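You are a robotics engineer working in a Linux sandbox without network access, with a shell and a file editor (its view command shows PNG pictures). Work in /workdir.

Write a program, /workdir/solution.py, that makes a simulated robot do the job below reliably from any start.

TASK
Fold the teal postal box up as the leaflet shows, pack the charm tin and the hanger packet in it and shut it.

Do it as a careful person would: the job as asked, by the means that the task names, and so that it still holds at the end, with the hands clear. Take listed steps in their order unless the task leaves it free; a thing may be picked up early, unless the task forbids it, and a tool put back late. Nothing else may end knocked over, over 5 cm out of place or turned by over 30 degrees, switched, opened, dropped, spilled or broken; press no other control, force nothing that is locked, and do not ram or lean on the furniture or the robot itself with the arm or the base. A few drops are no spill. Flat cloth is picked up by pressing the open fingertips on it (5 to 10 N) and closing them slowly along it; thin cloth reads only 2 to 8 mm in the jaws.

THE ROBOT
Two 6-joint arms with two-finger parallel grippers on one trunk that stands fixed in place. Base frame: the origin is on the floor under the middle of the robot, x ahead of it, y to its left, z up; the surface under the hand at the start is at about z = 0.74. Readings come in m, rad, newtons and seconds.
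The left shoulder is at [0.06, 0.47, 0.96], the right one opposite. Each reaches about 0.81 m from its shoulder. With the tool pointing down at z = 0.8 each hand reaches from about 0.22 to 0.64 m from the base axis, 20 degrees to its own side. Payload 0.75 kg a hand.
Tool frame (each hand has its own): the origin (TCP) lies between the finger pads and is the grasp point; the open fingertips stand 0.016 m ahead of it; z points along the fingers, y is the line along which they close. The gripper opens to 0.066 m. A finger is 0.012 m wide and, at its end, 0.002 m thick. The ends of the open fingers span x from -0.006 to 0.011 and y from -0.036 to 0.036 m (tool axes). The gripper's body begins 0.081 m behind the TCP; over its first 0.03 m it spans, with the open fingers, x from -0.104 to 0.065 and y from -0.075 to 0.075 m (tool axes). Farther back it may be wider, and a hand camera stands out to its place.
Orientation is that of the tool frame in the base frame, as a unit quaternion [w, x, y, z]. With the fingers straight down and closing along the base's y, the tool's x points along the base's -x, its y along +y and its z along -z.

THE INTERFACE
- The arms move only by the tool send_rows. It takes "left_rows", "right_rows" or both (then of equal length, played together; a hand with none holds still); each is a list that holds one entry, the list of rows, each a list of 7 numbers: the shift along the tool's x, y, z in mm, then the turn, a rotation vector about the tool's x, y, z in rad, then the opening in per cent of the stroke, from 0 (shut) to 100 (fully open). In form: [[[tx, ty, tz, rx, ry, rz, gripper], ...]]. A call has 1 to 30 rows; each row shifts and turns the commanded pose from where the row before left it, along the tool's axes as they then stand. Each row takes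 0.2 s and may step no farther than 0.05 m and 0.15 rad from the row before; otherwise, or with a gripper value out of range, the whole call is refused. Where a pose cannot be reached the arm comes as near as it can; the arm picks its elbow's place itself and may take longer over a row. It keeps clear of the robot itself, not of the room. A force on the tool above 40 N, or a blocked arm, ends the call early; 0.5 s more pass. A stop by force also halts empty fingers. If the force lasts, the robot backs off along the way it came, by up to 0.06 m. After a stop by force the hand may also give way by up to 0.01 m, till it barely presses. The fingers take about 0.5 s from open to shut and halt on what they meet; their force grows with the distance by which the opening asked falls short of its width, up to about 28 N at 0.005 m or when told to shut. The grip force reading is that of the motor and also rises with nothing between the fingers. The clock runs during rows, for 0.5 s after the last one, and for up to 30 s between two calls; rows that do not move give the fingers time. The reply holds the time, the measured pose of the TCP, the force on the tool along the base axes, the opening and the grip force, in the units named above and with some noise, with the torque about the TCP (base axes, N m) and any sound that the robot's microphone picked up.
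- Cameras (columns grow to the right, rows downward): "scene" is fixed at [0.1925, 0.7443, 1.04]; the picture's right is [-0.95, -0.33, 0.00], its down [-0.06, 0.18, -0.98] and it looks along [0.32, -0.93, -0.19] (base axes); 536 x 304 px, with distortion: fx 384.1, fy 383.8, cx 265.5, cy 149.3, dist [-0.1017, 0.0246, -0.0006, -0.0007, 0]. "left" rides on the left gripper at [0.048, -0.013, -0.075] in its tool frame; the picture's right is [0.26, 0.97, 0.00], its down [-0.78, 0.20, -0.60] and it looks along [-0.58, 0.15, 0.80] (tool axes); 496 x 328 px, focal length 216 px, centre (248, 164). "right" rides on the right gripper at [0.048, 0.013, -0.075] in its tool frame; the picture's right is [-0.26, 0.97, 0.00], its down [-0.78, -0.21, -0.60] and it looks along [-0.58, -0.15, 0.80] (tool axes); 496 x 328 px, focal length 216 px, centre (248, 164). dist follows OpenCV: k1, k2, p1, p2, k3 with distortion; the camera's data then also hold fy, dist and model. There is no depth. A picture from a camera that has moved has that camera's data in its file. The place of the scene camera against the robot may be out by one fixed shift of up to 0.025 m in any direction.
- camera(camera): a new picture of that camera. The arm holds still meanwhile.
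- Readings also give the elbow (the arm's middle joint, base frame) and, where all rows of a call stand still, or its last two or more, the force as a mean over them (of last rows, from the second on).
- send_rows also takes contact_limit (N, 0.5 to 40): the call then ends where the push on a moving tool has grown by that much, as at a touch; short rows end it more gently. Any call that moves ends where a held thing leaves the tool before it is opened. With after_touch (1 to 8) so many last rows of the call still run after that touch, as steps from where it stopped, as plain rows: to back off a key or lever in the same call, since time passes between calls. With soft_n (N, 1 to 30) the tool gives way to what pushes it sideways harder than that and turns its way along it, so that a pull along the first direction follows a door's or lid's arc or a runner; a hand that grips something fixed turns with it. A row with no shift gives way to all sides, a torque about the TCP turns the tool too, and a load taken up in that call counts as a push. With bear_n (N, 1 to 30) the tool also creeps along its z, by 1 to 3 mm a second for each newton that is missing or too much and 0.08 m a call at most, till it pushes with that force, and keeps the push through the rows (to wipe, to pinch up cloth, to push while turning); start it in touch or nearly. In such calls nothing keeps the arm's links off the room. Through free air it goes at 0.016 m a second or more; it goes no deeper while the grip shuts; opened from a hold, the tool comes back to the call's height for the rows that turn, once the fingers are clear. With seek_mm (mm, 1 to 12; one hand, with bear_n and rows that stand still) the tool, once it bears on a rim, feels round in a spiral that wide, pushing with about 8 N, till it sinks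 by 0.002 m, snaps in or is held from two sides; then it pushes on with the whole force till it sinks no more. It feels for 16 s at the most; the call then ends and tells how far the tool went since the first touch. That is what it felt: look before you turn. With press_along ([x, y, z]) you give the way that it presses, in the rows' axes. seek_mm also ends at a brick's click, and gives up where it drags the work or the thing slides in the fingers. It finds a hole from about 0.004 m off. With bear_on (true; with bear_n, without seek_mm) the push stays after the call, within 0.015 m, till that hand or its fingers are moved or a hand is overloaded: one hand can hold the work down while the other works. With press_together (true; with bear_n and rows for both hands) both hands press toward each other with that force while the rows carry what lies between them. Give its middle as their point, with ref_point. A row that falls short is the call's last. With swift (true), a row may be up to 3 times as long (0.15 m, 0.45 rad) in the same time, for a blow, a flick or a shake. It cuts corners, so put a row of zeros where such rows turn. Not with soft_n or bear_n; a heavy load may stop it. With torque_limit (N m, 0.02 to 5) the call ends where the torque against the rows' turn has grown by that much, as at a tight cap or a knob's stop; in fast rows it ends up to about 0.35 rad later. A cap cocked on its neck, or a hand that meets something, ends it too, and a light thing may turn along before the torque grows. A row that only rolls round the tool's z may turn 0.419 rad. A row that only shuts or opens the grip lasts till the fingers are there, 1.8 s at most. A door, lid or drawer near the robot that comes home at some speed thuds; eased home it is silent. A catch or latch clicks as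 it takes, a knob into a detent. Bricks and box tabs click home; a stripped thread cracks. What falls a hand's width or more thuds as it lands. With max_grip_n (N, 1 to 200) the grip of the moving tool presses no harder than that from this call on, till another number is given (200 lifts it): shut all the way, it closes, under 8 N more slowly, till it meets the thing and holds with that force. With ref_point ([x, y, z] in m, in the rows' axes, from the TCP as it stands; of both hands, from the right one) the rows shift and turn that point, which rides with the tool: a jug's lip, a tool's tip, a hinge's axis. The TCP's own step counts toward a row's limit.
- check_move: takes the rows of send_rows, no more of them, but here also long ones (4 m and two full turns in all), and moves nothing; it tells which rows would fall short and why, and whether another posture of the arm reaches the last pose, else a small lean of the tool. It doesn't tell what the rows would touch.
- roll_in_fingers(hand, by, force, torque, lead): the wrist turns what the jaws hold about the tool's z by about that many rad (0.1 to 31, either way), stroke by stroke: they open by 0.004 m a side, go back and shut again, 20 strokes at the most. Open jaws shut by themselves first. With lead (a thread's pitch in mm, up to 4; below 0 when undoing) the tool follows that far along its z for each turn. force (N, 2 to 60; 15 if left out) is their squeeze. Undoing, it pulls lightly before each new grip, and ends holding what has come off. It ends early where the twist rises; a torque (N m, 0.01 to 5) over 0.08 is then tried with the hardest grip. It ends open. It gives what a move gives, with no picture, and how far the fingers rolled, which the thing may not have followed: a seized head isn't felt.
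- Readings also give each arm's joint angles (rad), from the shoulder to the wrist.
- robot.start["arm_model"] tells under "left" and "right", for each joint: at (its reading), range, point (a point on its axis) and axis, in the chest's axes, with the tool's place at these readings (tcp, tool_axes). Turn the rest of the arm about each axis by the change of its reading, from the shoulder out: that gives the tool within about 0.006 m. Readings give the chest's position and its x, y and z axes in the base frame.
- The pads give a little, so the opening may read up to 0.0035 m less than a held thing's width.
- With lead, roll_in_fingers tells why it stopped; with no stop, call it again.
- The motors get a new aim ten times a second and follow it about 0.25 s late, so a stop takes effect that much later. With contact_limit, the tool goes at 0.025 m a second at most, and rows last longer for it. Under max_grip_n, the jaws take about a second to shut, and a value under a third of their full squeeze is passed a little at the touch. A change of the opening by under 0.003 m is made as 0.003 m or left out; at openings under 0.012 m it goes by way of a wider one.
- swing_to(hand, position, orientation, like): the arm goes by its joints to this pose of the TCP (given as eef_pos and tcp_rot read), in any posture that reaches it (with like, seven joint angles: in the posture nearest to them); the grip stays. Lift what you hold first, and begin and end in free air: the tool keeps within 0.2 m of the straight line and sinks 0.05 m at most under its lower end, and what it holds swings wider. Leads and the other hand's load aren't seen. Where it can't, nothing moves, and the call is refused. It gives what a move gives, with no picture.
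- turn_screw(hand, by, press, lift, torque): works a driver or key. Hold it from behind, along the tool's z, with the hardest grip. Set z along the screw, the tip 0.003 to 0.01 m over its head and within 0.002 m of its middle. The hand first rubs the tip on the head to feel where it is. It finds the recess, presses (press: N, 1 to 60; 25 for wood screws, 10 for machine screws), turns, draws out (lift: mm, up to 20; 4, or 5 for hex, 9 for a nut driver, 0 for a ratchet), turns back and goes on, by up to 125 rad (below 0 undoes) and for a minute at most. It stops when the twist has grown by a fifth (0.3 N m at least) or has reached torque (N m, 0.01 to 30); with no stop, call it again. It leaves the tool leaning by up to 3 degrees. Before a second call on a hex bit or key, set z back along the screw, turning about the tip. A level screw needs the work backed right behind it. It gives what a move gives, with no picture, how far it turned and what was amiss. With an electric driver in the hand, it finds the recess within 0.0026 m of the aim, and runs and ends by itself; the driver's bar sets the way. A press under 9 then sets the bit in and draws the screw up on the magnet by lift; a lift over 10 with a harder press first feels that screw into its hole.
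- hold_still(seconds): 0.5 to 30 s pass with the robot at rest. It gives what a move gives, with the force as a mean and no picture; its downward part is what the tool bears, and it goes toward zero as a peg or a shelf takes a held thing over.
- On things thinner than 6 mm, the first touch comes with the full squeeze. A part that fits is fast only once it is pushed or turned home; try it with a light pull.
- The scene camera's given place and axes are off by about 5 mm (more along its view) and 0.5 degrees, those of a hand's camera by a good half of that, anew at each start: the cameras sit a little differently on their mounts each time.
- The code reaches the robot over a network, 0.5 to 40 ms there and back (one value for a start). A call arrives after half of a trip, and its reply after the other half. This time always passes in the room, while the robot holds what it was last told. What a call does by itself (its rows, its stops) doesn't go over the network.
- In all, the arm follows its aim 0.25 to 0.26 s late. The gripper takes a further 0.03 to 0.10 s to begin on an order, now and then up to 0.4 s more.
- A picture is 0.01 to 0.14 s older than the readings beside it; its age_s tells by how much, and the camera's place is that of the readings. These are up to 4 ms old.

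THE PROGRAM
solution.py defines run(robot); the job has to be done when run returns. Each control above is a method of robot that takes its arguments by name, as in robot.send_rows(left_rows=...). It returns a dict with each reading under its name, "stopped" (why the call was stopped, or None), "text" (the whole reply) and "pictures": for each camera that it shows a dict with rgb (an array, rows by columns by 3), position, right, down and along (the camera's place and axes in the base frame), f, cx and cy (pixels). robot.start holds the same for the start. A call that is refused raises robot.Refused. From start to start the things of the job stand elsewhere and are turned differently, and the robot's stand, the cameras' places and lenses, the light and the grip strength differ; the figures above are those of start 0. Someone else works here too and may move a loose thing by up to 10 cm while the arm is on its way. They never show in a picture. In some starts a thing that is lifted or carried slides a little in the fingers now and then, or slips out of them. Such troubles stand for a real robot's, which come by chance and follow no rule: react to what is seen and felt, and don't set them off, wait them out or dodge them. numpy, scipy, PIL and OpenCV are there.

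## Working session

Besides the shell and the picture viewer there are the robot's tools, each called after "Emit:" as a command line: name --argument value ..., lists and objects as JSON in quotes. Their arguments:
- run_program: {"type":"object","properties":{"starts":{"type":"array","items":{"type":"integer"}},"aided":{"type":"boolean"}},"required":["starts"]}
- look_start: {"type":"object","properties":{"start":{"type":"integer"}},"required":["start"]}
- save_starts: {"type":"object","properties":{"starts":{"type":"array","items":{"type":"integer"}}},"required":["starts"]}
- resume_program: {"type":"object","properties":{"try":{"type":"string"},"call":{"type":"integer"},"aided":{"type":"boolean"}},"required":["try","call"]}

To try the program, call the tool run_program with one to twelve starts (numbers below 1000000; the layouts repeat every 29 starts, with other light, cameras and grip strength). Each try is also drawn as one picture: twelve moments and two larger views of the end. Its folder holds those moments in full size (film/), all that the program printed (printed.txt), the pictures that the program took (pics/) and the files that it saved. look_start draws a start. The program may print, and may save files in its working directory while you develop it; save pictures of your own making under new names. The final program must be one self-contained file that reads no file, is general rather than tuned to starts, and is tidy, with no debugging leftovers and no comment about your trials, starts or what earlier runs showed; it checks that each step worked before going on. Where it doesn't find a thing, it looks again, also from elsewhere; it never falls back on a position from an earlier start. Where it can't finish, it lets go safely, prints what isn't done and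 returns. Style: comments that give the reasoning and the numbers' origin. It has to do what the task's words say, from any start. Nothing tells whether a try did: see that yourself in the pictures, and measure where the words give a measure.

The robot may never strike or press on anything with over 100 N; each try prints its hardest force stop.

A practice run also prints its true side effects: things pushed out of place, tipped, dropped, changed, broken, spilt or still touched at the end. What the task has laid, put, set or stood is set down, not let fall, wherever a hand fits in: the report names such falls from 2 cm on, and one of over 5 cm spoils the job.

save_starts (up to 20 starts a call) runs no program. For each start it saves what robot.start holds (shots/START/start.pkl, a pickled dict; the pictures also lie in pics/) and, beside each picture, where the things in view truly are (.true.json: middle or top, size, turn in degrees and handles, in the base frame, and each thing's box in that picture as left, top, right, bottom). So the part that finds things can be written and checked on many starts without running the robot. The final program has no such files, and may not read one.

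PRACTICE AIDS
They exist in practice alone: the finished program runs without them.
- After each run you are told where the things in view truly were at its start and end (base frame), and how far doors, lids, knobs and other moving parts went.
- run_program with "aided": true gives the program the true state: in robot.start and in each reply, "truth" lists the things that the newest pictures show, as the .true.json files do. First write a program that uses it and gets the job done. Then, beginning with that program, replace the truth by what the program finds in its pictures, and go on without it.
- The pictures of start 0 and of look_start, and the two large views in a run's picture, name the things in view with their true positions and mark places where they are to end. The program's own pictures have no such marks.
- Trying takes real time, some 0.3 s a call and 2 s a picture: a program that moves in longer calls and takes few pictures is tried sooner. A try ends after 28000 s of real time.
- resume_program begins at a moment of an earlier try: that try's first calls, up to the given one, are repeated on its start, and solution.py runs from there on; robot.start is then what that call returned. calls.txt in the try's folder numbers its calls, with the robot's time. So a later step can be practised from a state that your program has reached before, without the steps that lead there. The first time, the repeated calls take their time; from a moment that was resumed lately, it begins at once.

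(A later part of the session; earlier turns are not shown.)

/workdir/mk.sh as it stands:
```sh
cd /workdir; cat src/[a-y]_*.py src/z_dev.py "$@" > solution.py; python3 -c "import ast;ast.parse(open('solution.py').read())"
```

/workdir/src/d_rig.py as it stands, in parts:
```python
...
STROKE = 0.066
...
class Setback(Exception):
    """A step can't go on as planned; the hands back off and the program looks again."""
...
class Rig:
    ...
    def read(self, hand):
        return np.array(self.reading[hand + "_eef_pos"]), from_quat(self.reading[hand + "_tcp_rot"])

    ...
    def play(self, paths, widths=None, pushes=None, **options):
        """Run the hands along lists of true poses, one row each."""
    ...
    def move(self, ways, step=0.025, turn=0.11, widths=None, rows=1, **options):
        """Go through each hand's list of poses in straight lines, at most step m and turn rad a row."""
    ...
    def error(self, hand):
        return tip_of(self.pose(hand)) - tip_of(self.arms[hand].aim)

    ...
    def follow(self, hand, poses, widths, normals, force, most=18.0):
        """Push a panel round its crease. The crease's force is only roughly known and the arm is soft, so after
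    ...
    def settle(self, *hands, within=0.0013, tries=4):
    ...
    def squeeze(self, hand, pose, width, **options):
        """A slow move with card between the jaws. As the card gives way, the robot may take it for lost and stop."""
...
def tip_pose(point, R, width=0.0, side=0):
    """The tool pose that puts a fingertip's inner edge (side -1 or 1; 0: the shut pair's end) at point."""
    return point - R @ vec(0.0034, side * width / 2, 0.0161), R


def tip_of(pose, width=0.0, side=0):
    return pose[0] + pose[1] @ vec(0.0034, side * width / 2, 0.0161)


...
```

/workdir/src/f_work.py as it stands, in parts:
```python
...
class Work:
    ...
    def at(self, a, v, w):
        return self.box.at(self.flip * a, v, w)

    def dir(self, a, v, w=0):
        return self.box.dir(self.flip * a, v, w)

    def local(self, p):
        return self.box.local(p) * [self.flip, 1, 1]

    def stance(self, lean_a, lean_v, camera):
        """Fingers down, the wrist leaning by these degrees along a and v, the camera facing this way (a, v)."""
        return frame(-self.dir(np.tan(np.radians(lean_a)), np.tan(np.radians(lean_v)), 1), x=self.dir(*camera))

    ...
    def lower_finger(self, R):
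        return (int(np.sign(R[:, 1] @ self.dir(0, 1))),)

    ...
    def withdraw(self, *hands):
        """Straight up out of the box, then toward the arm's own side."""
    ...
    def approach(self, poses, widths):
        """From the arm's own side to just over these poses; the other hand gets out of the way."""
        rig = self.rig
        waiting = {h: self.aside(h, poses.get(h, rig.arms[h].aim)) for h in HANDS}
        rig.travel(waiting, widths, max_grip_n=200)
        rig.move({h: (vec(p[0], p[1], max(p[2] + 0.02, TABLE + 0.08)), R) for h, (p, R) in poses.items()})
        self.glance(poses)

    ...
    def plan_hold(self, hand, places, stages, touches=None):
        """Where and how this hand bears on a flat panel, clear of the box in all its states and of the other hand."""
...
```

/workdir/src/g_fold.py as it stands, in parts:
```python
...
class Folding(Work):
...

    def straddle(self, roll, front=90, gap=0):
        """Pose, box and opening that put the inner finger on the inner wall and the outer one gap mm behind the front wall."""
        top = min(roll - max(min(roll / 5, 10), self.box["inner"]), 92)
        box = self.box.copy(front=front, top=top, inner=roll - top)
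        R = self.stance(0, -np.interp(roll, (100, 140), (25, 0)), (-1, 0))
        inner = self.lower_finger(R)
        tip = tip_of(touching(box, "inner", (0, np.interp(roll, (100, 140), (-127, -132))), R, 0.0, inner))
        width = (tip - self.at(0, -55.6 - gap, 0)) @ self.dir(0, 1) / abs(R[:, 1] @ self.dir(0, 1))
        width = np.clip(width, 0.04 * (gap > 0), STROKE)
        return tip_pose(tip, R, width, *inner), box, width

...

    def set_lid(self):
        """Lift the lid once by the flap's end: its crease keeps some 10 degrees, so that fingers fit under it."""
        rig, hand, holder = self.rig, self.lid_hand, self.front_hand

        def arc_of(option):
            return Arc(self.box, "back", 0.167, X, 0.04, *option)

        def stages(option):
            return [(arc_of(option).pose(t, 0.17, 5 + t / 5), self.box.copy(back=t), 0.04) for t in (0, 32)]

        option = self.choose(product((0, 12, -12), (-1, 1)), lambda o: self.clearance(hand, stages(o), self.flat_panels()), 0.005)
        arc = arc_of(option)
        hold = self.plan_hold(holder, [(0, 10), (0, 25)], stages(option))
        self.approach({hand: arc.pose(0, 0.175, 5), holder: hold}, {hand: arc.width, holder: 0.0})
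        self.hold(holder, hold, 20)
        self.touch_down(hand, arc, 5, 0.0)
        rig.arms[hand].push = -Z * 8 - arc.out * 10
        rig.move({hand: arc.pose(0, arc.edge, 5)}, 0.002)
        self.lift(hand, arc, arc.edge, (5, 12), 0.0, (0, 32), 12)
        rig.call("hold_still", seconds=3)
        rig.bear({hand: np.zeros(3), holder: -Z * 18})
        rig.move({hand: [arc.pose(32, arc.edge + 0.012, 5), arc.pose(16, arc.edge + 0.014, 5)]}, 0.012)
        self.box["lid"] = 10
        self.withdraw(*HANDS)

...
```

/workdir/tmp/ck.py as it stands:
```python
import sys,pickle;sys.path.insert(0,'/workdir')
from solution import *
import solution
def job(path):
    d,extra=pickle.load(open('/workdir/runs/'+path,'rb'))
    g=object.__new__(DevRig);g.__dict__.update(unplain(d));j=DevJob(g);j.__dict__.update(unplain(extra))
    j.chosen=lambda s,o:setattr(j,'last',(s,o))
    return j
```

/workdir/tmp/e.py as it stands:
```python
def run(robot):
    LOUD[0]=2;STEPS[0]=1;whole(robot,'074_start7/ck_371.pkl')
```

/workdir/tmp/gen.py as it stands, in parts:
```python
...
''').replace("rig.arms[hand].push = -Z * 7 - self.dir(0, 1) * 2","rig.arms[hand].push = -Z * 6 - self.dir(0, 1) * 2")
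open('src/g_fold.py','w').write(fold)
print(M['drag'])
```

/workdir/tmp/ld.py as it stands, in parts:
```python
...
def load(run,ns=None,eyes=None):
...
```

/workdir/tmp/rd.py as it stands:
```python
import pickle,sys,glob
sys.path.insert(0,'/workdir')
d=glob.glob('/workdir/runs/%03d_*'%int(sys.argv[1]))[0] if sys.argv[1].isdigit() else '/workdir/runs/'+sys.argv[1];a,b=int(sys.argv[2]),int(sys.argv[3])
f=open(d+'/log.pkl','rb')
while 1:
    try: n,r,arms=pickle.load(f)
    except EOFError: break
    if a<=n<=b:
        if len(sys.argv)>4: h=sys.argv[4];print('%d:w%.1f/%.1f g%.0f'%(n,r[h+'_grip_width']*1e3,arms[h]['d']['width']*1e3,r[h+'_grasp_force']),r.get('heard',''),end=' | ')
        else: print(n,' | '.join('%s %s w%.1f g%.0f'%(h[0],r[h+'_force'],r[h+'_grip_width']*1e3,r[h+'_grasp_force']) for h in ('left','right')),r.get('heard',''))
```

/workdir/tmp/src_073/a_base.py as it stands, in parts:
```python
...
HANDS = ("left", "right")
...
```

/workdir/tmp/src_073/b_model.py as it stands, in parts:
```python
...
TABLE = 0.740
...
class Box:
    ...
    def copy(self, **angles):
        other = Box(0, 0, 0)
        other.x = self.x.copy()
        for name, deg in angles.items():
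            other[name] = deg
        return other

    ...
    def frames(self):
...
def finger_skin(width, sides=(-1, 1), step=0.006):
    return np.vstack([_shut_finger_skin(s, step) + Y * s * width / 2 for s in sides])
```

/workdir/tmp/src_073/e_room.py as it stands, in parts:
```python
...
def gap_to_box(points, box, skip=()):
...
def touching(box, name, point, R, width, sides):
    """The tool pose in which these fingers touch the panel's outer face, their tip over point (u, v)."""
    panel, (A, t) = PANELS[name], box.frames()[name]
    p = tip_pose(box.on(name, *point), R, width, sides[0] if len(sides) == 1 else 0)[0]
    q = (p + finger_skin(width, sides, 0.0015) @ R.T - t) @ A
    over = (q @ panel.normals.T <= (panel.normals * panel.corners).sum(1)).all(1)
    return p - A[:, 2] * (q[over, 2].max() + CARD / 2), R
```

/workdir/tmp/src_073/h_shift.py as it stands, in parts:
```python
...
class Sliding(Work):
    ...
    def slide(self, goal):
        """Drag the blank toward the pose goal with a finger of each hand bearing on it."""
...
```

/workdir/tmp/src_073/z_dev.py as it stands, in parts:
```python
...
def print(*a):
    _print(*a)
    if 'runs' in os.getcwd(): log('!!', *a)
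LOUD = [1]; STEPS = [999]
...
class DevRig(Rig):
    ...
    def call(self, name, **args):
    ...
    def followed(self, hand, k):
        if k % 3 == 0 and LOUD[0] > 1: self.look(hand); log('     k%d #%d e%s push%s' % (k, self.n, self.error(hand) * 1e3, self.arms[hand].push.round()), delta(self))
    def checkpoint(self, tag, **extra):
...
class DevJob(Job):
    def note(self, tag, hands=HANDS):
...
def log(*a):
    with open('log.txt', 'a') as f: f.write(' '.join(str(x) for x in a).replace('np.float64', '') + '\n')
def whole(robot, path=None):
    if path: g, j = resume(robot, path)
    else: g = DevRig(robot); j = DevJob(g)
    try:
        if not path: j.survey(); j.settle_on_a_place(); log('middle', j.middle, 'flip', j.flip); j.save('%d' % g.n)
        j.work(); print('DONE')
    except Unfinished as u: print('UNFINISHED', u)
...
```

```bash
cd /workdir; python3 - <<'E'
p='src/g_fold.py';s=open(p).read()
a=s.index("    def straddle(self");b=s.index("    def set_lid(self")
s=s[:a]+'''    def straddle(self, front, top, inner):
        """Pose, box and opening that put the inner finger on the inner wall and the outer one clear behind the front wall."""
        box = self.box.copy(front=front, top=top, inner=inner)
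        R = self.stance(0, -np.interp(front + top + inner, (200, 250), (25, 10)), (-1, 0))
        side = self.lower_finger(R)[0]
        tip = tip_of(touching(box, "inner", (0, -130), R, 0.0, (side,)))
        for width in np.linspace(np.interp(tip[2] - TABLE, (0.012, 0.04), (0.016, 0.04)), STROKE, 26):
            pose = tip_pose(tip, R, width, side)
            if gap_to_box(pose[0] + finger_skin(width, (-side,), 0.002) @ R.T, box, ("base",)) > 0.005:
                break
        return pose, box, width

    def roll_over(self):
        """Roll wall top and inner wall over the ears. While the front wall leans out a little, the inner wall turns on
        the ears' rim as on a fulcrum. That keeps the wall top open by some 12 degrees, so the tabs clear the floor."""
        rig, hand, holder = self.rig, self.front_hand, self.lid_hand
        front, top, inner = (self.box[name] for name in ("front", "top", "inner"))
        if top < 25:
            marks = [(front - 12, top, inner), (88, top + 2, inner), (90, 35, 8), (87, 72, 10), (80, 92, 12)]
        else:
            marks = [(front - 5, top - 8, inner - 8), (front + 6, top + 5, inner + 3), (70, 72, 44)]
        marks = np.array(marks + [(79, 80, 44), (85, 78, 64), (88, 76, 90)])
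        path = [self.straddle(*marks[0])] + [self.straddle(*(a + (b - a) * s)) for a, b in zip(marks, marks[1:]) for s in (0.33, 0.67, 1)]
        hold = self.plan_hold(holder, [(0, 32), (0, 42)], path[::-3])
        (p, R), _, width = path[0]
        self.approach({hand: (p + Z * 0.04, R), holder: hold}, {hand: width, holder: 0.0})
        self.hold(holder, hold, 22)
        rig.move({hand: (p, R)}, 0.012)
        rig.settle(hand, tries=2)
        poses, boxes, widths = zip(*path[1:])
        rig.follow(hand, poses, widths, [box.frames()["inner"][0][:, 2] for box in boxes], 1, 12)
        self.note("rolled", [hand])
        self.press_tabs()

    def press_tabs(self):
        """Pinch the inner wall to the front wall. Tilting the hand then lowers the inner finger alone, which takes the
        inner wall down with it till its two tabs click into their slots."""
        rig, hand = self.rig, self.front_hand
        tip, rig.clicks = self.at(0, -50.9, 13), 0

        def pinch(lean, force, grip, width=0.0):
            rig.arms[hand].push = -Z * force
            rig.squeeze(hand, tip_pose(tip, self.stance(0, lean, (-1, 0))), width, max_grip_n=grip)
            self.note("tabs%d %d w%.1f" % (rig.clicks, lean, rig.width(hand) * 1e3), [hand])

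        pinch(-9, 0, 20)
        self.withdraw(self.lid_hand)
        for grip, force in ((16, 10), (16, 16), (22, 16), (28, 22)):
            if rig.clicks < 2:
                for lean in (-5, 0, 4, 8, 11):
                    pinch(lean, force if lean >= 0 else 3, grip)
            if rig.width(hand) > 0.017:
                raise Setback("the inner wall doesn't come up to the front wall")
        rig.call("hold_still", seconds=4)
        pinch(0, 0, 200, 0.03 if rig.clicks else STROKE)
        self.box["front"], self.box["top"], self.box["inner"] = (90, 82, 98) if rig.clicks else (53, 55, 58)
        self.withdraw(*HANDS)

'''+s[b:]
open(p,'w').write(s)
p='src/z_dev.py';s=open(p).read()
s=s.replace("if k % 3 == 0 and LOUD[0] > 1","if k % 3 == 2 and LOUD[0] > 1")
open(p,'w').write(s)
E
sh mk.sh tmp/e.py; cd tmp; cat > t1.py <<'E'
from ck import *
import time
for c in ('074_start7/ck_371.pkl','074_start7/ck_408.pkl','074_start21/ck_435.pkl'):
    j=job(c);t=time.time()
    front, top, inner = (j.box[name] for name in ("front", "top", "inner"))
    if top < 25: marks = [(front - 12, top, inner), (88, top + 2, inner), (90, 35, 8), (87, 72, 10), (80, 92, 12)]
    else: marks = [(front - 5, top - 8, inner - 8), (front + 6, top + 5, inner + 3), (70, 72, 44)]
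    marks+=[(79, 80, 44), (85, 78, 64), (88, 76, 90)]
    path=[j.straddle(*m) for m in marks]
    for m,(pose,b,w) in zip(marks,path):
        s=j.lower_finger(pose[1])[0];print(np.round(m),j.local(tip_of(pose,w,s)),j.local(tip_of(pose,w,-s)),round(w*1e3))
    j.plan_hold(j.lid_hand,[(0,32),(0,42)],path);print(j.last,time.time()-t)
E
python3 t1.py
```

```text
[39.  5.  1.] [  -0.  -118.4   44.1] [  -0.  -154.7   27.2] 40
[88.  7.  1.] [ -0.1 -55.7  77.4] [ -0.1 -92.   60.5] 40
[90 35  8] [ -0.1 -31.8  69.7] [ -0.1 -68.   52.8] 40
[87 72 10] [ -0.  -20.8  50. ] [ -0.  -62.7  30.4] 46
[80 92 12] [ -0.  -24.3  40.1] [ -0.  -64.3  21.4] 44
[79 80 44] [ -0.  -27.2  31.7] [ -0.  -64.5  15. ] 41
[85 78 64] [ -0.  -29.7  21.2] [ -0.  -62.3  11.3] 34
[88 76 90] [ -0.  -39.6  13.7] [ -0.  -62.5   9.7] 23
(np.float64(0.005687161245539435), ((0, 32), 35, 0, 180)) 0.5877463817596436
[48. 49. 29.] [ -0.1 -64.5  63. ] [  -0.1 -100.8   46.1] 40
[59. 62. 40.] [ -0.  -43.2  51.8] [ -0.  -81.4  34. ] 42
[70 72 44] [ -0.  -32.3  40.4] [ -0.  -69.5  23.1] 41
[79 80 44] [ -0.  -27.2  31.6] [ -0.  -64.5  15. ] 41
[85 78 64] [ -0.  -29.7  21.2] [ -0.  -62.3  11.3] 34
[88 76 90] [ -0.  -39.6  13.7] [ -0.  -62.5   9.7] 23
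(np.float64(0.0051772309318462925), ((0, 32), 35, 15, 45)) 0.7052731513977051
[39.  1.  1.] [   0.  -120.5   40.3] [   0.  -156.8   23.4] 40
[88.  3.  1.] [  0.  -58.4  77. ] [  0.  -94.6  60.1] 40
[90 35  8] [  0.  -32.1  69.4] [  0.  -68.3  52.5] 40
[87 72 10] [  0.  -21.   49.8] [  0.  -62.9  30.2] 46
[80 92 12] [  0.  -24.5  39.9] [  0.  -64.4  21.3] 44
[79 80 44] [  0.  -27.3  31.4] [  0.  -64.5  14.8] 41
[85 78 64] [  0.  -29.8  20.9] [  0.  -62.2  11.1] 34
[88 76 90] [  0.  -39.6  13.4] [  0.  -62.4   9.4] 23
(np.float64(0.004130711169448292), ((0, 32), 35, 15, 45)) 0.9818925857543945
```

Emit:
resume_program --try "074_start7" --call 371 --aided true

```text
start 7: the program ran to its end; ended at 644 s after 71 calls; force stops 0; side effects: none; picture: runs/080_start7/film.png
truly, at the start (base frame, m): teal postal box middle [0.367, -0.003, 0.741], turned -138.0 degrees; charm tin middle [0.548, 0.265, 0.748], turned 93.0 degrees; teal postal box inside top [0.368, -0.004, 0.743], turned -138.0 degrees; hanger packet middle [0.375, -0.245, 0.748], turned 167.0 degrees; teal postal box right lid wing middle [0.4, -0.168, 0.741], turned to 0.0 degrees (shut 90.0, open 0.0); teal postal box lid flap middle [0.505, -0.156, 0.741], turned to 0.0 degrees (shut 90.0, open 0.0); teal postal box right back ear middle [0.345, -0.121, 0.741], turned to 0.0 degrees (shut 90.0, open 0.0); teal postal box lid middle [0.462, -0.108, 0.741], turned to -0.0 degrees (shut 90.0, open 0.0); teal postal box back wall middle [0.416, -0.058, 0.741], turned to -0.0 degrees (shut 90.0, open 0.0); teal postal box right side middle [0.296, -0.067, 0.741], turned to 0.0 degrees (shut 90.0, open 0.0); teal postal box left lid wing middle [0.528, -0.052, 0.741], turned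 to 0.0 degrees (shut 90.0, open 0.0); teal postal box left back ear middle [0.487, 0.007, 0.741], turned to 0.0 degrees (shut 90.0, open 0.0); teal postal box right front ear middle [0.246, -0.012, 0.741], turned to -0.0 degrees (shut 90.0, open 0.0); box leaflet middle [0.732, -0.099, 0.873], turned -85.0 degrees; teal postal box left side middle [0.438, 0.062, 0.741], turned to 0.0 degrees (shut 90.0, open 0.0); glass cabochon middle [0.4, -0.5, 0.758], turned -90.0 degrees
truly, at the end (base frame, m): teal postal box middle [0.358, -0.027, 0.742], turned -177.0 degrees; charm tin middle [0.548, 0.265, 0.748], turned 93.0 degrees; teal postal box inside top [0.358, -0.029, 0.743], turned -177.0 degrees; hanger packet middle [0.525, -0.244, 0.748], turned 179.0 degrees; teal postal box inner wall middle [0.356, 0.032, 0.789], turned to 38.0 degrees (shut 90.0, open 0.0); teal postal box wall top middle [0.355, 0.049, 0.776], turned to 56.9 degrees (shut 90.0, open 0.0); teal postal box left front ear middle [0.408, 0.026, 0.761], turned to 88.7 degrees (shut 90.0, open 0.0); teal postal box front wall middle [0.355, 0.039, 0.757], turned to 52.5 degrees (shut 90.0, open 0.0); teal postal box lid middle [0.365, -0.168, 0.753], turned to 14.1 degrees (shut 90.0, open 0.0); teal postal box lid flap middle [0.368, -0.23, 0.769], turned to 0.9 degrees (shut 90.0, open 0.0); teal postal box left back ear middle [0.415, -0.076, 0.761], turned to 89.1 degrees (shut 90.0, open 0.0); teal postal box left lid wing middle [0.451, -0.166, 0.754], turned to 0.1 degrees (shut 90.0, open 0.0); teal postal box right front ear middle [0.304, 0.021, 0.761], turned to 89.2 degrees (shut 90.0, open 0.0); teal postal box left side middle [0.435, -0.024, 0.761], turned to 90.0 degrees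 (shut 90.0, open 0.0); teal postal box back wall middle [0.362, -0.101, 0.742], turned to -0.0 degrees (shut 90.0, open 0.0); teal postal box right back ear middle [0.307, -0.081, 0.761], turned to 89.4 degrees (shut 90.0, open 0.0)
truly, parts that move: teal postal box right lid wing turns from 90 (shut) to 0 (open) degrees: 0 at the start, 0 to 0.1 on the way, 0.1 at the end; teal postal box lid flap turns from 90 (shut) to 0 (open) degrees: 0 at the start, 0 to 0.9 on the way, 0.9 at the end; teal postal box right back ear turns from 90 (shut) to 0 (open) degrees: 0 at the start, 0 to 89.6 on the way, 89.4 at the end; teal postal box lid turns from 90 (shut) to 0 (open) degrees: -0 at the start, -0 to 14.1 on the way, 14.1 at the end; teal postal box back wall turns from 90 (shut) to 0 (open) degrees: -0 at the start, -0 to -0 on the way, -0 at the end; teal postal box right side turns from 90 (shut) to 0 (open) degrees: 0 at the start, 0 to 90.6 on the way, 90.5 at the end; teal postal box left lid wing turns from 90 (shut) to 0 (open) degrees: 0 at the start, 0 to 0.1 on the way, 0.1 at the end; teal postal box left back ear turns from 90 (shut) to 0 (open) degrees: 0 at the start, 0 to 89.2 on the way, 89.1 at the end
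folding the inner wall: the inner wall doesn't come up to the front wall
UNFINISHED dev limit
```

```bash
cd /workdir; cut -c1-170 runs/080_start7/log.txt
```

```text
== folding the inner wall #371
  chose ((0, 32), 35, 0, 180) 0.006
     k2 #386 e[-0.2  0.8 -1.5] push[ 0. -0. -0.] front=87 top=6 
     k5 #390 e[-0.1  0.8 -1. ] push[ 0. -0. -0.] (0.362 -0.015 -177) front=91 top=29 inner=12 fearR=92 fearL=92 
     k8 #394 e[ 0.2 -2.   2.2] push[ 0. -0. -0.] top=63 
     k11 #398 e[ 0.4 -3.2  1.5] push[-0.  0. -1.] front=85 top=88 inner=11 fearR=90 fearL=89 
     k14 #406 e[-0.  -4.6  2.4] push[-0.  1. -3.] top=94 inner=17 
     k17 #412 e[-0.2 -1.3 -1. ] push[-0.  3. -3.] front=88 top=98 inner=43 
     k20 #418 e[-0.3 -4.1  1.6] push[-1. 10. -3.] inner=58 
rolled #419 F [ -0.5 -47.   13.3] e[-0.5  4.   1.6] F[ -2 -14  -1] 
tabs0 -9 w19.5#421 F [ -0.7 -46.9  13.7] e[-0.7  4.   0.7] F[-2 -5  3] (0.361 -0.013 -178) top=96 inner=61 
tabs0 -5 w19.0#424 F [ -3.3 -46.   14.3] e[-3.3  4.9  1.3] F[ 0 -3 -2] (0.359 -0.014 -178) inner=62 
tabs0 0 w19.7#426 F [ -3.1 -45.8  14.1] e[-3.1  5.1  1.1] F[-1 -4 -9] 
tabs0 4 w20.6#428 F [ -3.4 -45.5  13.6] e[-3.4  5.4  0.6] F[-1 -4 -8] front=90 top=91 inner=67 
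tabs0 8 w21.8#430 F [ -3.3 -45.3  12.6] e[-3.3  5.6 -0.4] F[-2 -6 -7] top=88 inner=70 
tabs0 11 w23.1#432 F [ -3.5 -45.5  12.4] e[-3.5  5.4 -0.6] F[-2 -5 -7] fearR=93 fearL=93 
!! folding the inner wall: the inner wall doesn't come up to the front wall
  fit [5.  1.4] 0.0 m0.78
  inspect #442 (0.358 -0.027 -177) front=53 top=57 inner=38 fearR=89 fearL=89 
== folding the inner wall #442
!! UNFINISHED dev limit
```

```bash
cd /workdir; python3 - <<'E'
p='src/g_fold.py';s=open(p).read()
a=s.index("    def roll_over(self");b=s.index("    def press_tabs(self")
s=s[:a]+'''    def roll_over(self):
        """Roll wall top and inner wall over the ears. 24 degrees short of upright the tabs meet the floor and would
        wedge there, so from then on the finger pushes level and a little upward, which lets the wall top rise."""
        rig, hand, holder = self.rig, self.front_hand, self.lid_hand
        front, top, inner = (self.box[name] for name in ("front", "top", "inner"))
        if top < 25:
            marks = [(front - 12, top, inner), (88, top + 2, inner), (90, 40, 10), (89, 80, 12), (88, 97, 25)]
        else:
            marks = [(front - 5, top - 8, inner - 8), (front + 6, top + 5, inner + 3), (72, 74, 44), (84, 86, 48)]
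        marks = np.array(marks + [(88, 97, 53)])
        path = [self.straddle(*marks[0])] + [self.straddle(*(a + (b - a) * s)) for a, b in zip(marks, marks[1:]) for s in (0.33, 0.67, 1)]
        drive = [self.straddle(88, *angles) for angles in ((93, 65), (85, 78), (79, 89), (76, 96))]
        hold = self.plan_hold(holder, [(0, 32), (0, 42)], (path + drive)[::-3])
        (p, R), _, width = path[0]
        self.approach({hand: (p + Z * 0.04, R), holder: hold}, {hand: width, holder: 0.0})
        self.hold(holder, hold, 22)
        rig.move({hand: (p, R)}, 0.012)
        rig.settle(hand, tries=2)
        poses, boxes, widths = zip(*path[1:])
        rig.follow(hand, poses, widths, [box.frames()["inner"][0][:, 2] for box in boxes], 1, 8)
        self.note("rolled", [hand])
        rise = Z * (rig.error(hand)[2] + 0.002)
        for (p, R), _, width in drive:
            rig.follow(hand, [(p + rise, R)], [width], [self.dir(0, -1, 0.4)], 6, 14)
            self.note("drive", [hand])
        self.press_tabs()

'''+s[b:]
open(p,'w').write(s)
E
sh mk.sh tmp/e.py
```

```text
(no output)
```

Emit:
resume_program --try "074_start7" --call 371 --aided true

```text
start 7: the program ran to its end; ended at 639 s after 66 calls; force stops 0; side effects: none; picture: runs/081_start7/film.png
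truly, at the start (base frame, m): teal postal box middle [0.367, -0.003, 0.741], turned -138.0 degrees; charm tin middle [0.548, 0.265, 0.748], turned 93.0 degrees; teal postal box inside top [0.368, -0.004, 0.743], turned -138.0 degrees; hanger packet middle [0.375, -0.245, 0.748], turned 167.0 degrees; teal postal box right lid wing middle [0.4, -0.168, 0.741], turned to 0.0 degrees (shut 90.0, open 0.0); teal postal box lid flap middle [0.505, -0.156, 0.741], turned to 0.0 degrees (shut 90.0, open 0.0); teal postal box right back ear middle [0.345, -0.121, 0.741], turned to 0.0 degrees (shut 90.0, open 0.0); teal postal box lid middle [0.462, -0.108, 0.741], turned to -0.0 degrees (shut 90.0, open 0.0); teal postal box back wall middle [0.416, -0.058, 0.741], turned to -0.0 degrees (shut 90.0, open 0.0); teal postal box right side middle [0.296, -0.067, 0.741], turned to 0.0 degrees (shut 90.0, open 0.0); teal postal box left lid wing middle [0.528, -0.052, 0.741], turned to 0.0 degrees (shut 90.0, open 0.0); teal postal box left back ear middle [0.487, 0.007, 0.741], turned to 0.0 degrees (shut 90.0, open 0.0); teal postal box right front ear middle [0.246, -0.012, 0.741], turned to -0.0 degrees (shut 90.0, open 0.0); box leaflet middle [0.732, -0.099, 0.873], turned -85.0 degrees; teal postal box left side middle [0.438, 0.062, 0.741], turned to 0.0 degrees (shut 90.0, open 0.0); glass cabochon middle [0.4, -0.5, 0.758], turned -90.0 degrees
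truly, at the end (base frame, m): teal postal box middle [0.359, -0.029, 0.742], turned -177.0 degrees; charm tin middle [0.548, 0.265, 0.748], turned 93.0 degrees; teal postal box inside top [0.359, -0.031, 0.743], turned -177.0 degrees; hanger packet middle [0.525, -0.244, 0.748], turned 179.0 degrees; teal postal box inner wall middle [0.356, 0.031, 0.79], turned to 36.8 degrees (shut 90.0, open 0.0); teal postal box wall top middle [0.356, 0.048, 0.776], turned to 56.8 degrees (shut 90.0, open 0.0); teal postal box left front ear middle [0.409, 0.025, 0.761], turned to 88.7 degrees (shut 90.0, open 0.0); teal postal box front wall middle [0.356, 0.037, 0.757], turned to 52.5 degrees (shut 90.0, open 0.0); teal postal box lid middle [0.366, -0.17, 0.754], turned to 14.3 degrees (shut 90.0, open 0.0); teal postal box lid flap middle [0.369, -0.231, 0.77], turned to 0.9 degrees (shut 90.0, open 0.0); teal postal box left back ear middle [0.416, -0.077, 0.761], turned to 89.1 degrees (shut 90.0, open 0.0); teal postal box left lid wing middle [0.452, -0.168, 0.754], turned to 0.1 degrees (shut 90.0, open 0.0); teal postal box right front ear middle [0.305, 0.02, 0.761], turned to 89.3 degrees (shut 90.0, open 0.0); teal postal box left side middle [0.435, -0.025, 0.761], turned to 90.3 degrees (shut 90.0, open 0.0); teal postal box back wall middle [0.363, -0.103, 0.742], turned to -0.0 degrees (shut 90.0, open 0.0); teal postal box right back ear middle [0.308, -0.082, 0.761], turned to 89.4 degrees (shut 90.0, open 0.0)
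truly, parts that move: teal postal box right lid wing turns from 90 (shut) to 0 (open) degrees: 0 at the start, 0 to 0.1 on the way, 0.1 at the end; teal postal box lid flap turns from 90 (shut) to 0 (open) degrees: 0 at the start, 0 to 0.9 on the way, 0.9 at the end; teal postal box right back ear turns from 90 (shut) to 0 (open) degrees: 0 at the start, 0 to 89.6 on the way, 89.4 at the end; teal postal box lid turns from 90 (shut) to 0 (open) degrees: -0 at the start, -0 to 14.3 on the way, 14.3 at the end; teal postal box back wall turns from 90 (shut) to 0 (open) degrees: -0 at the start, -0 to 0.1 on the way, -0 at the end; teal postal box right side turns from 90 (shut) to 0 (open) degrees: 0 at the start, 0 to 90.8 on the way, 90.7 at the end; teal postal box left lid wing turns from 90 (shut) to 0 (open) degrees: 0 at the start, 0 to 0.1 on the way, 0.1 at the end; teal postal box left back ear turns from 90 (shut) to 0 (open) degrees: 0 at the start, 0 to 89.2 on the way, 89.1 at the end
folding the inner wall: the inner wall doesn't come up to the front wall
UNFINISHED dev limit
```

```bash
cd /workdir; cut -c1-170 runs/081_start7/log.txt
```

```text
== folding the inner wall #371
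  chose ((0, 32), 35, 0, 180) 0.006
     k2 #385 e[ 0.3 -1.  -0.2] push[ 0. -1. -0.] (0.361 -0.016 -177) front=87 top=6 
     k5 #389 e[0.3 0.  0.6] push[ 0. -0. -0.] front=91 top=34 inner=12 fearL=90 
     k8 #393 e[ 0.2 -2.7  2.9] push[-0.  0. -1.] top=74 
     k11 #397 e[-0.  -2.6  1.5] push[-0.  1. -2.] front=89 top=98 inner=20 
     k14 #403 e[-0.3 -0.2 -0.6] push[-0.  4. -2.] inner=56 
rolled #404 F [ -0.3 -46.3  11. ] e[-0.3  0.2 -0.6] F[ 0 -5 -1] 
drive  #406 F [ -0.5 -47.3  13.3] e[-0.4  1.4  1.1] F[ 0 -6  2] inner=59 
drive  #408 F [ -0.7 -46.8  14.3] e[-0.7  3.4  1.7] F[-1 -8  3] 
drive  #410 F [ -1.7 -46.4  15.8] e[-1.7  4.4  3.1] F[ 0 -7  1] 
drive  #414 F [ -2.2 -46.5  16.4] e[-2.2  5.3  3.7] F[  0 -10   1] 
tabs0 -9 w18.1#416 F [ -2.5 -46.4  17. ] e[-2.5  4.5  4. ] F[ 1  0 -3] (0.359 -0.014 -177) top=97 inner=60 
tabs0 -5 w18.1#419 F [ -2.7 -45.1  17.2] e[-2.7  5.8  4.2] F[ 0 -2 -5] 
tabs0 0 w18.8#421 F [ -2.6 -44.9  16.8] e[-2.6  6.   3.8] F[  0  -3 -12] 
tabs0 4 w19.9#423 F [ -2.9 -44.9  16.1] e[-2.9  6.   3.1] F[  0  -3 -11] (0.359 -0.016 -177) 
tabs0 8 w20.9#425 F [ -2.7 -44.6  15.5] e[-2.7  6.3  2.5] F[ -1  -4 -10] front=90 top=90 inner=68 
tabs0 11 w22.1#427 F [ -2.9 -44.6  15.1] e[-2.9  6.3  2.1] F[-1 -5 -9] top=88 inner=69 fearR=93 fearL=93 
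!! folding the inner wall: the inner wall doesn't come up to the front wall
  fit [4.7 2. ] -0.0 m0.78
  inspect #437 (0.359 -0.029 -177) front=53 top=57 inner=37 lid=14 fearR=89 fearL=89 
== folding the inner wall #437
!! UNFINISHED dev limit
```

```bash
cd /workdir; python3 - <<'E'
p='src/g_fold.py';s=open(p).read()
a=s.index("    def roll_over(self");b=s.index("    def press_tabs(self")
s=s[:a]+'''    def roll_over(self):
        """Roll wall top and inner wall over the ears. At the first go the wall top closes to 98 degrees, and the tabs
        wedge on the floor. Eased off and pushed again, the softened inner crease gives sooner and the tabs slide."""
        rig, hand, holder = self.rig, self.front_hand, self.lid_hand
        front, top, inner = (self.box[name] for name in ("front", "top", "inner"))

        def path(*marks):
            marks = np.array(marks, float)
            return [self.straddle(*(a + (b - a) * s)) for a, b in zip(marks, marks[1:]) for s in (0.33, 0.67, 1)]

        def push(stages, force, most):
            poses, boxes, widths = zip(*stages)
            rig.follow(hand, poses, widths, [box.frames()["inner"][0][:, 2] * [1, 1, 0.5] for box in boxes], force, most)

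        eased, wedged, upright = (70, 70, 42), (88, 96, 62), (88, 78, 92)
        if top < 25:
            marks = (front - 12, top, inner), (88, top + 2, inner), (90, 40, 10), (89, 80, 12), (88, 97, 25), wedged
        else:
            marks = (front - 5, top - 8, inner - 8), (front + 6, top + 5, inner + 3), eased
        first, again = path(*marks), path(eased, (83, 82, 52), (88, 89, 68), upright)
        hold = self.plan_hold(holder, [(0, 32), (0, 42)], (first + again)[::-3])
        (p, R), _, width = self.straddle(*marks[0])
        self.approach({hand: (p + Z * 0.04, R), holder: hold}, {hand: width, holder: 0.0})
        self.hold(holder, hold, 22)
        rig.move({hand: (p, R)}, 0.012)
        rig.settle(hand, tries=2)
        push(first, 1, 8)
        for go in range(3):
            if go or top < 25:
                rig.call("hold_still", seconds=4)
                rig.arms[hand].push = np.zeros(3)
                poses, _, widths = zip(*path(wedged, (83, 82, 52), eased))
                rig.play({hand: list(poses)}, {hand: widths})
                self.note("eased", [hand])
            push(again, 1, 14)
            self.note("driven", [hand])
            if rig.error(hand) @ self.dir(0, 1) < 0.003:
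                break
        self.press_tabs()

'''+s[b:]
s=s.replace('''touching(box, "inner", (0, -130), R''','''touching(box, "inner", (0, -131), R''')
open(p,'w').write(s)
E
sh mk.sh tmp/e.py
```

```text
(no output)
```

Emit:
resume_program --try "074_start7" --call 371 --aided true

```text
start 7: the program ran to its end; ended at 661 s after 85 calls; force stops 0; side effects: none; picture: runs/082_start7/film.png
truly, at the start (base frame, m): teal postal box middle [0.367, -0.003, 0.741], turned -138.0 degrees; charm tin middle [0.548, 0.265, 0.748], turned 93.0 degrees; teal postal box inside top [0.368, -0.004, 0.743], turned -138.0 degrees; hanger packet middle [0.375, -0.245, 0.748], turned 167.0 degrees; teal postal box right lid wing middle [0.4, -0.168, 0.741], turned to 0.0 degrees (shut 90.0, open 0.0); teal postal box lid flap middle [0.505, -0.156, 0.741], turned to 0.0 degrees (shut 90.0, open 0.0); teal postal box right back ear middle [0.345, -0.121, 0.741], turned to 0.0 degrees (shut 90.0, open 0.0); teal postal box lid middle [0.462, -0.108, 0.741], turned to -0.0 degrees (shut 90.0, open 0.0); teal postal box back wall middle [0.416, -0.058, 0.741], turned to -0.0 degrees (shut 90.0, open 0.0); teal postal box right side middle [0.296, -0.067, 0.741], turned to 0.0 degrees (shut 90.0, open 0.0); teal postal box left lid wing middle [0.528, -0.052, 0.741], turned to 0.0 degrees (shut 90.0, open 0.0); teal postal box left back ear middle [0.487, 0.007, 0.741], turned to 0.0 degrees (shut 90.0, open 0.0); teal postal box right front ear middle [0.246, -0.012, 0.741], turned to -0.0 degrees (shut 90.0, open 0.0); box leaflet middle [0.732, -0.099, 0.873], turned -85.0 degrees; teal postal box left side middle [0.438, 0.062, 0.741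], turned to 0.0 degrees (shut 90.0, open 0.0); glass cabochon middle [0.4, -0.5, 0.758], turned -90.0 degrees
truly, at the end (base frame, m): teal postal box middle [0.359, -0.016, 0.742], turned -178.0 degrees; charm tin middle [0.548, 0.265, 0.748], turned 93.0 degrees; teal postal box inside top [0.359, -0.018, 0.743], turned -178.0 degrees; hanger packet middle [0.525, -0.244, 0.748], turned 179.0 degrees; teal postal box wall top middle [0.357, 0.035, 0.781], turned to 79.5 degrees (shut 90.0, open 0.0); teal postal box inner wall middle [0.358, 0.031, 0.763], turned to 99.3 degrees (shut 90.0, open 0.0); teal postal box front wall middle [0.357, 0.038, 0.761], turned to 89.3 degrees (shut 90.0, open 0.0); teal postal box lid flap middle [0.365, -0.218, 0.77], turned to 0.9 degrees (shut 90.0, open 0.0); teal postal box lid middle [0.364, -0.156, 0.754], turned to 14.4 degrees (shut 90.0, open 0.0); teal postal box left side middle [0.435, -0.013, 0.761], turned to 92.0 degrees (shut 90.0, open 0.0); teal postal box left lid wing middle [0.449, -0.156, 0.754], turned to 0.1 degrees (shut 90.0, open 0.0); teal postal box left back ear middle [0.414, -0.065, 0.76], turned to 89.1 degrees (shut 90.0, open 0.0); teal postal box back wall middle [0.361, -0.09, 0.741], turned to -0.0 degrees (shut 90.0, open 0.0); teal postal box right back ear middle [0.307, -0.068, 0.76], turned to 89.5 degrees (shut 90.0, open 0.0); teal postal box right side middle [0.283, -0.018, 0.761], turned to 92.0 degrees (shut 90.0, open 0.0); teal postal box right lid wing middle [0.278, -0.162, 0.754], turned to 0.1 degrees (shut 90.0, open 0.0)
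truly, parts that move: teal postal box right lid wing turns from 90 (shut) to 0 (open) degrees: 0 at the start, 0 to 0.1 on the way, 0.1 at the end; teal postal box lid flap turns from 90 (shut) to 0 (open) degrees: 0 at the start, 0 to 0.9 on the way, 0.9 at the end; teal postal box right back ear turns from 90 (shut) to 0 (open) degrees: 0 at the start, 0 to 89.6 on the way, 89.5 at the end; teal postal box lid turns from 90 (shut) to 0 (open) degrees: -0 at the start, -0 to 14.4 on the way, 14.4 at the end; teal postal box back wall turns from 90 (shut) to 0 (open) degrees: -0 at the start, -0 to 2.1 on the way, -0 at the end; teal postal box right side turns from 90 (shut) to 0 (open) degrees: 0 at the start, 0 to 92.4 on the way, 92 at the end; teal postal box left lid wing turns from 90 (shut) to 0 (open) degrees: 0 at the start, 0 to 0.1 on the way, 0.1 at the end; teal postal box left back ear turns from 90 (shut) to 0 (open) degrees: 0 at the start, 0 to 89.2 on the way, 89.1 at the end
UNFINISHED dev limit
```

```bash
cd /workdir; cut -c1-170 runs/082_start7/log.txt | tail -n +6
```

```text
     k11 #400 e[ 0.6 -4.5  3. ] push[-0.  1. -1.] front=90 top=98 inner=16 fearR=90 fearL=90 
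     k14 #408 e[-0.3 -2.6  1.7] push[-0.  6. -1.] inner=56 sideL=91 
eased  #411 F [ -2.2 -47.6  32.4] e[-2.1  3.3 -1.3] F[-2 -6  5] front=69 top=77 inner=39 
     k2 #419 e[-0.4 -6.5  5. ] push[-0.  3. -2.] front=76 top=69 inner=56 sideR=92 fearR=96 sideL=92 fearL=96 
     k5 #427 e[-1.9  7.3 -6.9] push[-1. 11. -2.] front=89 top=73 inner=98 fearR=90 fearL=90 
     k8 #431 e[-2.4  1.2 -5.8] push[-0.  6. -1.] (0.360 -0.013 -177) 
driven #432 F [ -2.4 -52.5   4.4] e[-2.3 -1.3 -5.8] F[-1 -9  7] 
tabs0 -9 w11.2#434 F [ -2.6 -53.    7.6] e[-2.6 -2.1 -5.4] F[ 0 -1  5] (0.360 -0.011 -177) top=70 inner=107 back=1 tilt1
tabs0 -5 w8.4#437 F [ -4.2 -50.9   8.9] e[-4.2  0.  -4.1] F[ 0 -1  1] (0.359 -0.014 -177) top=74 lid=14 tilt4
tabs0 0 w8.4#439 F [ -5.7 -53.1   5.4] e[-5.7 -2.2 -7.6] F[ 1 -1 -3] (0.357 -0.012 -178) front=90 top=75 inner=105 back=0 
  #440 ['heard: click, click']
tabs2 4 w8.7#441 F [ -5.6 -53.5   5.3] e[-5.6 -2.6 -7.7] F[ 1  0 -3] top=79 inner=101 
tabs2 8 w9.2#443 F [ -4.2 -51.4   6.1] e[-4.2 -0.5 -6.9] F[-1 -2 -3] (0.359 -0.014 -178) tilt1
tabs2 11 w9.8#445 F [ -2.8 -50.3   8.6] e[-2.8  0.6 -4.4] F[-1 -2 -5] (0.359 -0.016 -178) back=2 tilt2
tabs2 0 w29.8#448 F [ -2.9 -50.   10.7] e[-2.9  0.9 -2.3] F[ 0 -2  3] inner=99 back=-0 
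  fit [3.1 1.4] 0.7 m0.85
  inspect #456 
== folding a wing #456
!! UNFINISHED dev limit
```

```bash
cd /workdir; sed -i 's/eased, wedged, upright = (70, 70, 42)/eased, wedged, upright = (75, 75, 43)/; s/touching(box, "inner", (0, -131), R/touching(box, "inner", (0, -130), R/' src/g_fold.py; for s in 0 7 16 21; do echo "## $s"; grep -A7 "== folding a wing" runs/074_start$s/log.txt | grep -v "^--" | grep -v "  fit" | head -9 | cut -c1-150; done; cat > tmp/e.py <<'E'
def run(robot):
    LOUD[0]=2;STEPS[0]=1;whole(robot,'074_start0/ck_518.pkl')
E
sh mk.sh tmp/e.py
```

```text
## 0
== folding a wing #501
== sliding the box into reach #501
  chose (('front', (0, -76, 3.3)), 0, 'left', -1) 0.023
  inspect #518 (0.359 0.061 -180) 
  chose (20, -1) 0.013
  chose (((5.0), 135), 25, -15, 90) 0.005
under  #526 L [106.5 153.9  30.1] e[12.4 12.7 -1. ] F[-4 -3  1] 
== folding a wing #544
  chose (20, -1) 0.013
## 7
== folding a wing #443
== sliding the box into reach #443
  chose (('front', (0, -76, 3.3)), 0, 'left', -1) 0.023
  inspect #460 (0.360 0.058 180) 
  chose (20, -1) 0.014
  chose (((5.0), 135), 25, -15, 90) 0.005
under  #466 L [ 94.1 140.4  31.5] e[ 0.1 -0.7  0.5] F[0 0 0] 
== folding a wing #505
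== sliding the box into reach #505
## 16
== folding a wing #472
== sliding the box into reach #472
  chose (('front', (0, -76, 3.3)), 0, 'right', -1) 0.023
  inspect #491 (0.359 -0.059 0) 
  chose (20, -1) 0.013
  chose (((5.0), 135), 35, 0, 0) 0.004
under  #499 L [ 93.4 142.1  32.8] e[-0.6  1.   1.8] F[ 3 -3 -3] 
== folding a wing #543
== sliding the box into reach #543
## 21
== folding a wing #664
== sliding the box into reach #664
  chose (('front', (0, -76, 3.3)), 0, 'right', -1) 0.023
  inspect #682 (0.358 -0.060 0) 
  chose (20, -1) 0.014
  chose (((5.0), 135), 35, 0, 0) 0.004
under  #690 L [ 95.5 142.8  30.3] e[ 1.5  1.7 -0.7] F[-1  0  1] 
== folding a wing #729
== sliding the box into reach #729
```

Emit:
resume_program --try "074_start0" --call 518 --aided true

```text
start 0: the program ran to its end; ended at 787 s after 29 calls; force stops 0; side effects: none; picture: runs/083_start0/film.png
truly, at the start (base frame, m): teal postal box middle [0.457, -0.03, 0.741], turned 107.0 degrees; charm tin middle [0.567, 0.22, 0.748], turned -77.0 degrees; teal postal box inside top [0.455, -0.03, 0.743], turned 107.0 degrees; hanger packet middle [0.418, -0.231, 0.748], turned -94.0 degrees; teal postal box right back ear middle [0.359, 0.041, 0.741], turned to 0.0 degrees (shut 90.0, open 0.0); teal postal box right lid wing middle [0.294, 0.011, 0.741], turned to 0.0 degrees (shut 90.0, open 0.0); teal postal box right side middle [0.429, 0.062, 0.741], turned to 0.0 degrees (shut 90.0, open 0.0); teal postal box left lid wing middle [0.343, -0.154, 0.741], turned to 0.0 degrees (shut 90.0, open 0.0); teal postal box lid middle [0.321, -0.071, 0.741], turned to -0.0 degrees (shut 90.0, open 0.0); teal postal box lid flap middle [0.259, -0.089, 0.741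], turned to 0.0 degrees (shut 90.0, open 0.0); teal postal box left back ear middle [0.415, -0.143, 0.741], turned to 0.0 degrees (shut 90.0, open 0.0); teal postal box right front ear middle [0.501, 0.084, 0.741], turned to -0.0 degrees (shut 90.0, open 0.0); teal postal box back wall middle [0.386, -0.051, 0.741], turned to -0.0 degrees (shut 90.0, open 0.0); teal postal box left side middle [0.485, -0.122, 0.741], turned to 0.0 degrees (shut 90.0, open 0.0); teal postal box front wall middle [0.528, -0.009, 0.741], turned to -0.0 degrees (shut 90.0, open 0.0); teal postal box wall top middle [0.55, -0.002, 0.741], turned to -0.0 degrees (shut 90.0, open 0.0)
truly, at the end (base frame, m): teal postal box middle [0.356, 0.081, 0.742], turned 180.0 degrees; charm tin middle [0.567, 0.22, 0.748], turned -77.0 degrees; teal postal box inside top [0.356, 0.079, 0.743], turned 180.0 degrees; hanger packet middle [0.53, -0.253, 0.748], turned -90.0 degrees; teal postal box wall top middle [0.356, 0.132, 0.781], turned to 79.7 degrees (shut 90.0, open 0.0); teal postal box lid flap middle [0.355, -0.123, 0.764], turned to 0.9 degrees (shut 90.0, open 0.0); teal postal box inner wall middle [0.356, 0.128, 0.763], turned to 99.1 degrees (shut 90.0, open 0.0); teal postal box lid middle [0.356, -0.061, 0.751], turned to 12.4 degrees (shut 90.0, open 0.0); teal postal box front wall middle [0.356, 0.135, 0.761], turned to 89.3 degrees (shut 90.0, open 0.0); teal postal box left lid wing middle [0.441, -0.063, 0.752], turned to 0.2 degrees (shut 90.0, open 0.0); teal postal box left side middle [0.432, 0.08, 0.762], turned to 90.3 degrees (shut 90.0, open 0.0); teal postal box left back ear middle [0.41, 0.029, 0.761], turned to 89.2 degrees (shut 90.0, open 0.0); teal postal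 box back wall middle [0.356, 0.007, 0.742], turned to -1.3 degrees (shut 90.0, open 0.0); teal postal box right side middle [0.28, 0.081, 0.762], turned to 90.3 degrees (shut 90.0, open 0.0); teal postal box right lid wing middle [0.27, -0.063, 0.752], turned to 0.1 degrees (shut 90.0, open 0.0); teal postal box right back ear middle [0.302, 0.03, 0.761], turned to 89.3 degrees (shut 90.0, open 0.0)
truly, parts that move: teal postal box right back ear turns from 90 (shut) to 0 (open) degrees: 0 at the start, -76.2 to 152.9 on the way, 89.3 at the end; teal postal box right lid wing turns from 90 (shut) to 0 (open) degrees: 0 at the start, 0 to 0.1 on the way, 0.1 at the end; teal postal box right side turns from 90 (shut) to 0 (open) degrees: 0 at the start, 0 to 159.7 on the way, 90.3 at the end; teal postal box left lid wing turns from 90 (shut) to 0 (open) degrees: 0 at the start, -0.1 to 0.8 on the way, 0.2 at the end; teal postal box lid turns from 90 (shut) to 0 (open) degrees: -0 at the start, -0 to 37.8 on the way, 12.4 at the end; teal postal box lid flap turns from 90 (shut) to 0 (open) degrees: 0 at the start, 0 to 4.2 on the way, 0.9 at the end; teal postal box left back ear turns from 90 (shut) to 0 (open) degrees: 0 at the start, -73.9 to 152.3 on the way, 89.2 at the end; teal postal box right front ear turns from 90 (shut) to 0 (open) degrees: -0 at the start, -76.2 to 153.1 on the way, 89.5 at the end
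folding a wing: a panel doesn't give way
UNFINISHED dev limit
```

```bash
cd /workdir; cut -c1-170 runs/083_start0/log.txt;  ls runs/083_start0/v*.pkl | sed 's/.*v0*//;s/.pkl//' | tr '\n' ' '
```

```text
== folding a wing #518
  chose (20, -1) 0.013
  chose (((5.0), 120), 35, 0, 0) 0.005
under  #527 L [106.6 154.   30. ] e[12.6 12.9 -1. ] F[-4 -3  1] 
held   #534 F [  4.7 116.5   7. ] e[-0.3 -3.5  0.5] F[  5  10 -34] L [107.2 151.8  30.1] e[13.2 10.7 -0.9] F[-7  0  3] (0.360 0.063 -180) lid=12 tilt12
     k2 #538 e[-14.1  19.8   5. ] push[-10.  -0.  12.] tilt12
!! folding a wing: a panel doesn't give way
  fit [ 2.3 -4.4] -0.2 m0.82
  inspect #547 (0.356 0.081 180) back=-1 
== folding a wing #547
!! UNFINISHED dev limit
521 522 527 534 538 542 543 545 546 547 
```

```bash
cd /workdir/tmp; python3 vv.py 83 527 538 -c 2 -s 1.4; python3 rd.py 83 522 528 | cut -c1-140;  python3 - <<'E'
import pickle
f=open('/workdir/runs/083_start0/log.pkl','rb')
while 1:
    try: n,r,arms=pickle.load(f)
    except EOFError: break
    if 522<=n<=527: print(n,r['right_eef_pos'],r['right_joint angles'],arms['right']['d']['aim'][0].round(4), arms['right']['d']['bias'].round(4))
E
```

```text
523 l [-9.1, 12.2, 2.8] w0.0 g22 | r [-15.6, -10.8, 15.9] w64.4 g0 
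524 l [-8.9, 11.6, 1.9] w0.0 g22 | r [12.6, 5.0, -4.6] w65.1 g0 
525 l [-8.3, 10.6, 2.4] w0.0 g22 | r [11.0, 4.9, -4.8] w65.1 g0 
526 l [-7.6, 10.1, 2.2] w0.0 g22 | r [-10.9, -13.6, 14.8] w64.4 g0 
528 l [-7.2, 9.8, 4.5] w0.0 g22 | r [-10.9, -12.8, 14.5] w64.6 g0 
523 [0.4756, -0.1093, 0.78] [0.405, 0.97, 0.0, 1.3, 1.159, 1.164, -0.611] [ 0.4705 -0.1136  0.7838] [ 0.  0. -0.]
524 [0.4749, -0.1095, 0.7806] [0.405, 0.963, 0.0, 1.314, 1.168, 1.155, -0.635] [ 0.4705 -0.1136  0.7838] [ 0.0016  0.0117 -0.0096]
525 [0.4748, -0.1095, 0.7807] [0.405, 0.963, 0.0, 1.316, 1.168, 1.154, -0.637] [ 0.4705 -0.1136  0.7838] [ 0.0034  0.012  -0.012 ]
526 [0.4808, -0.1052, 0.7804] [0.408, 0.972, 0.0, 1.295, 1.178, 1.141, -0.6] [ 0.4636 -0.0948  0.7798] [ 0.003   0.0105 -0.0105]
```

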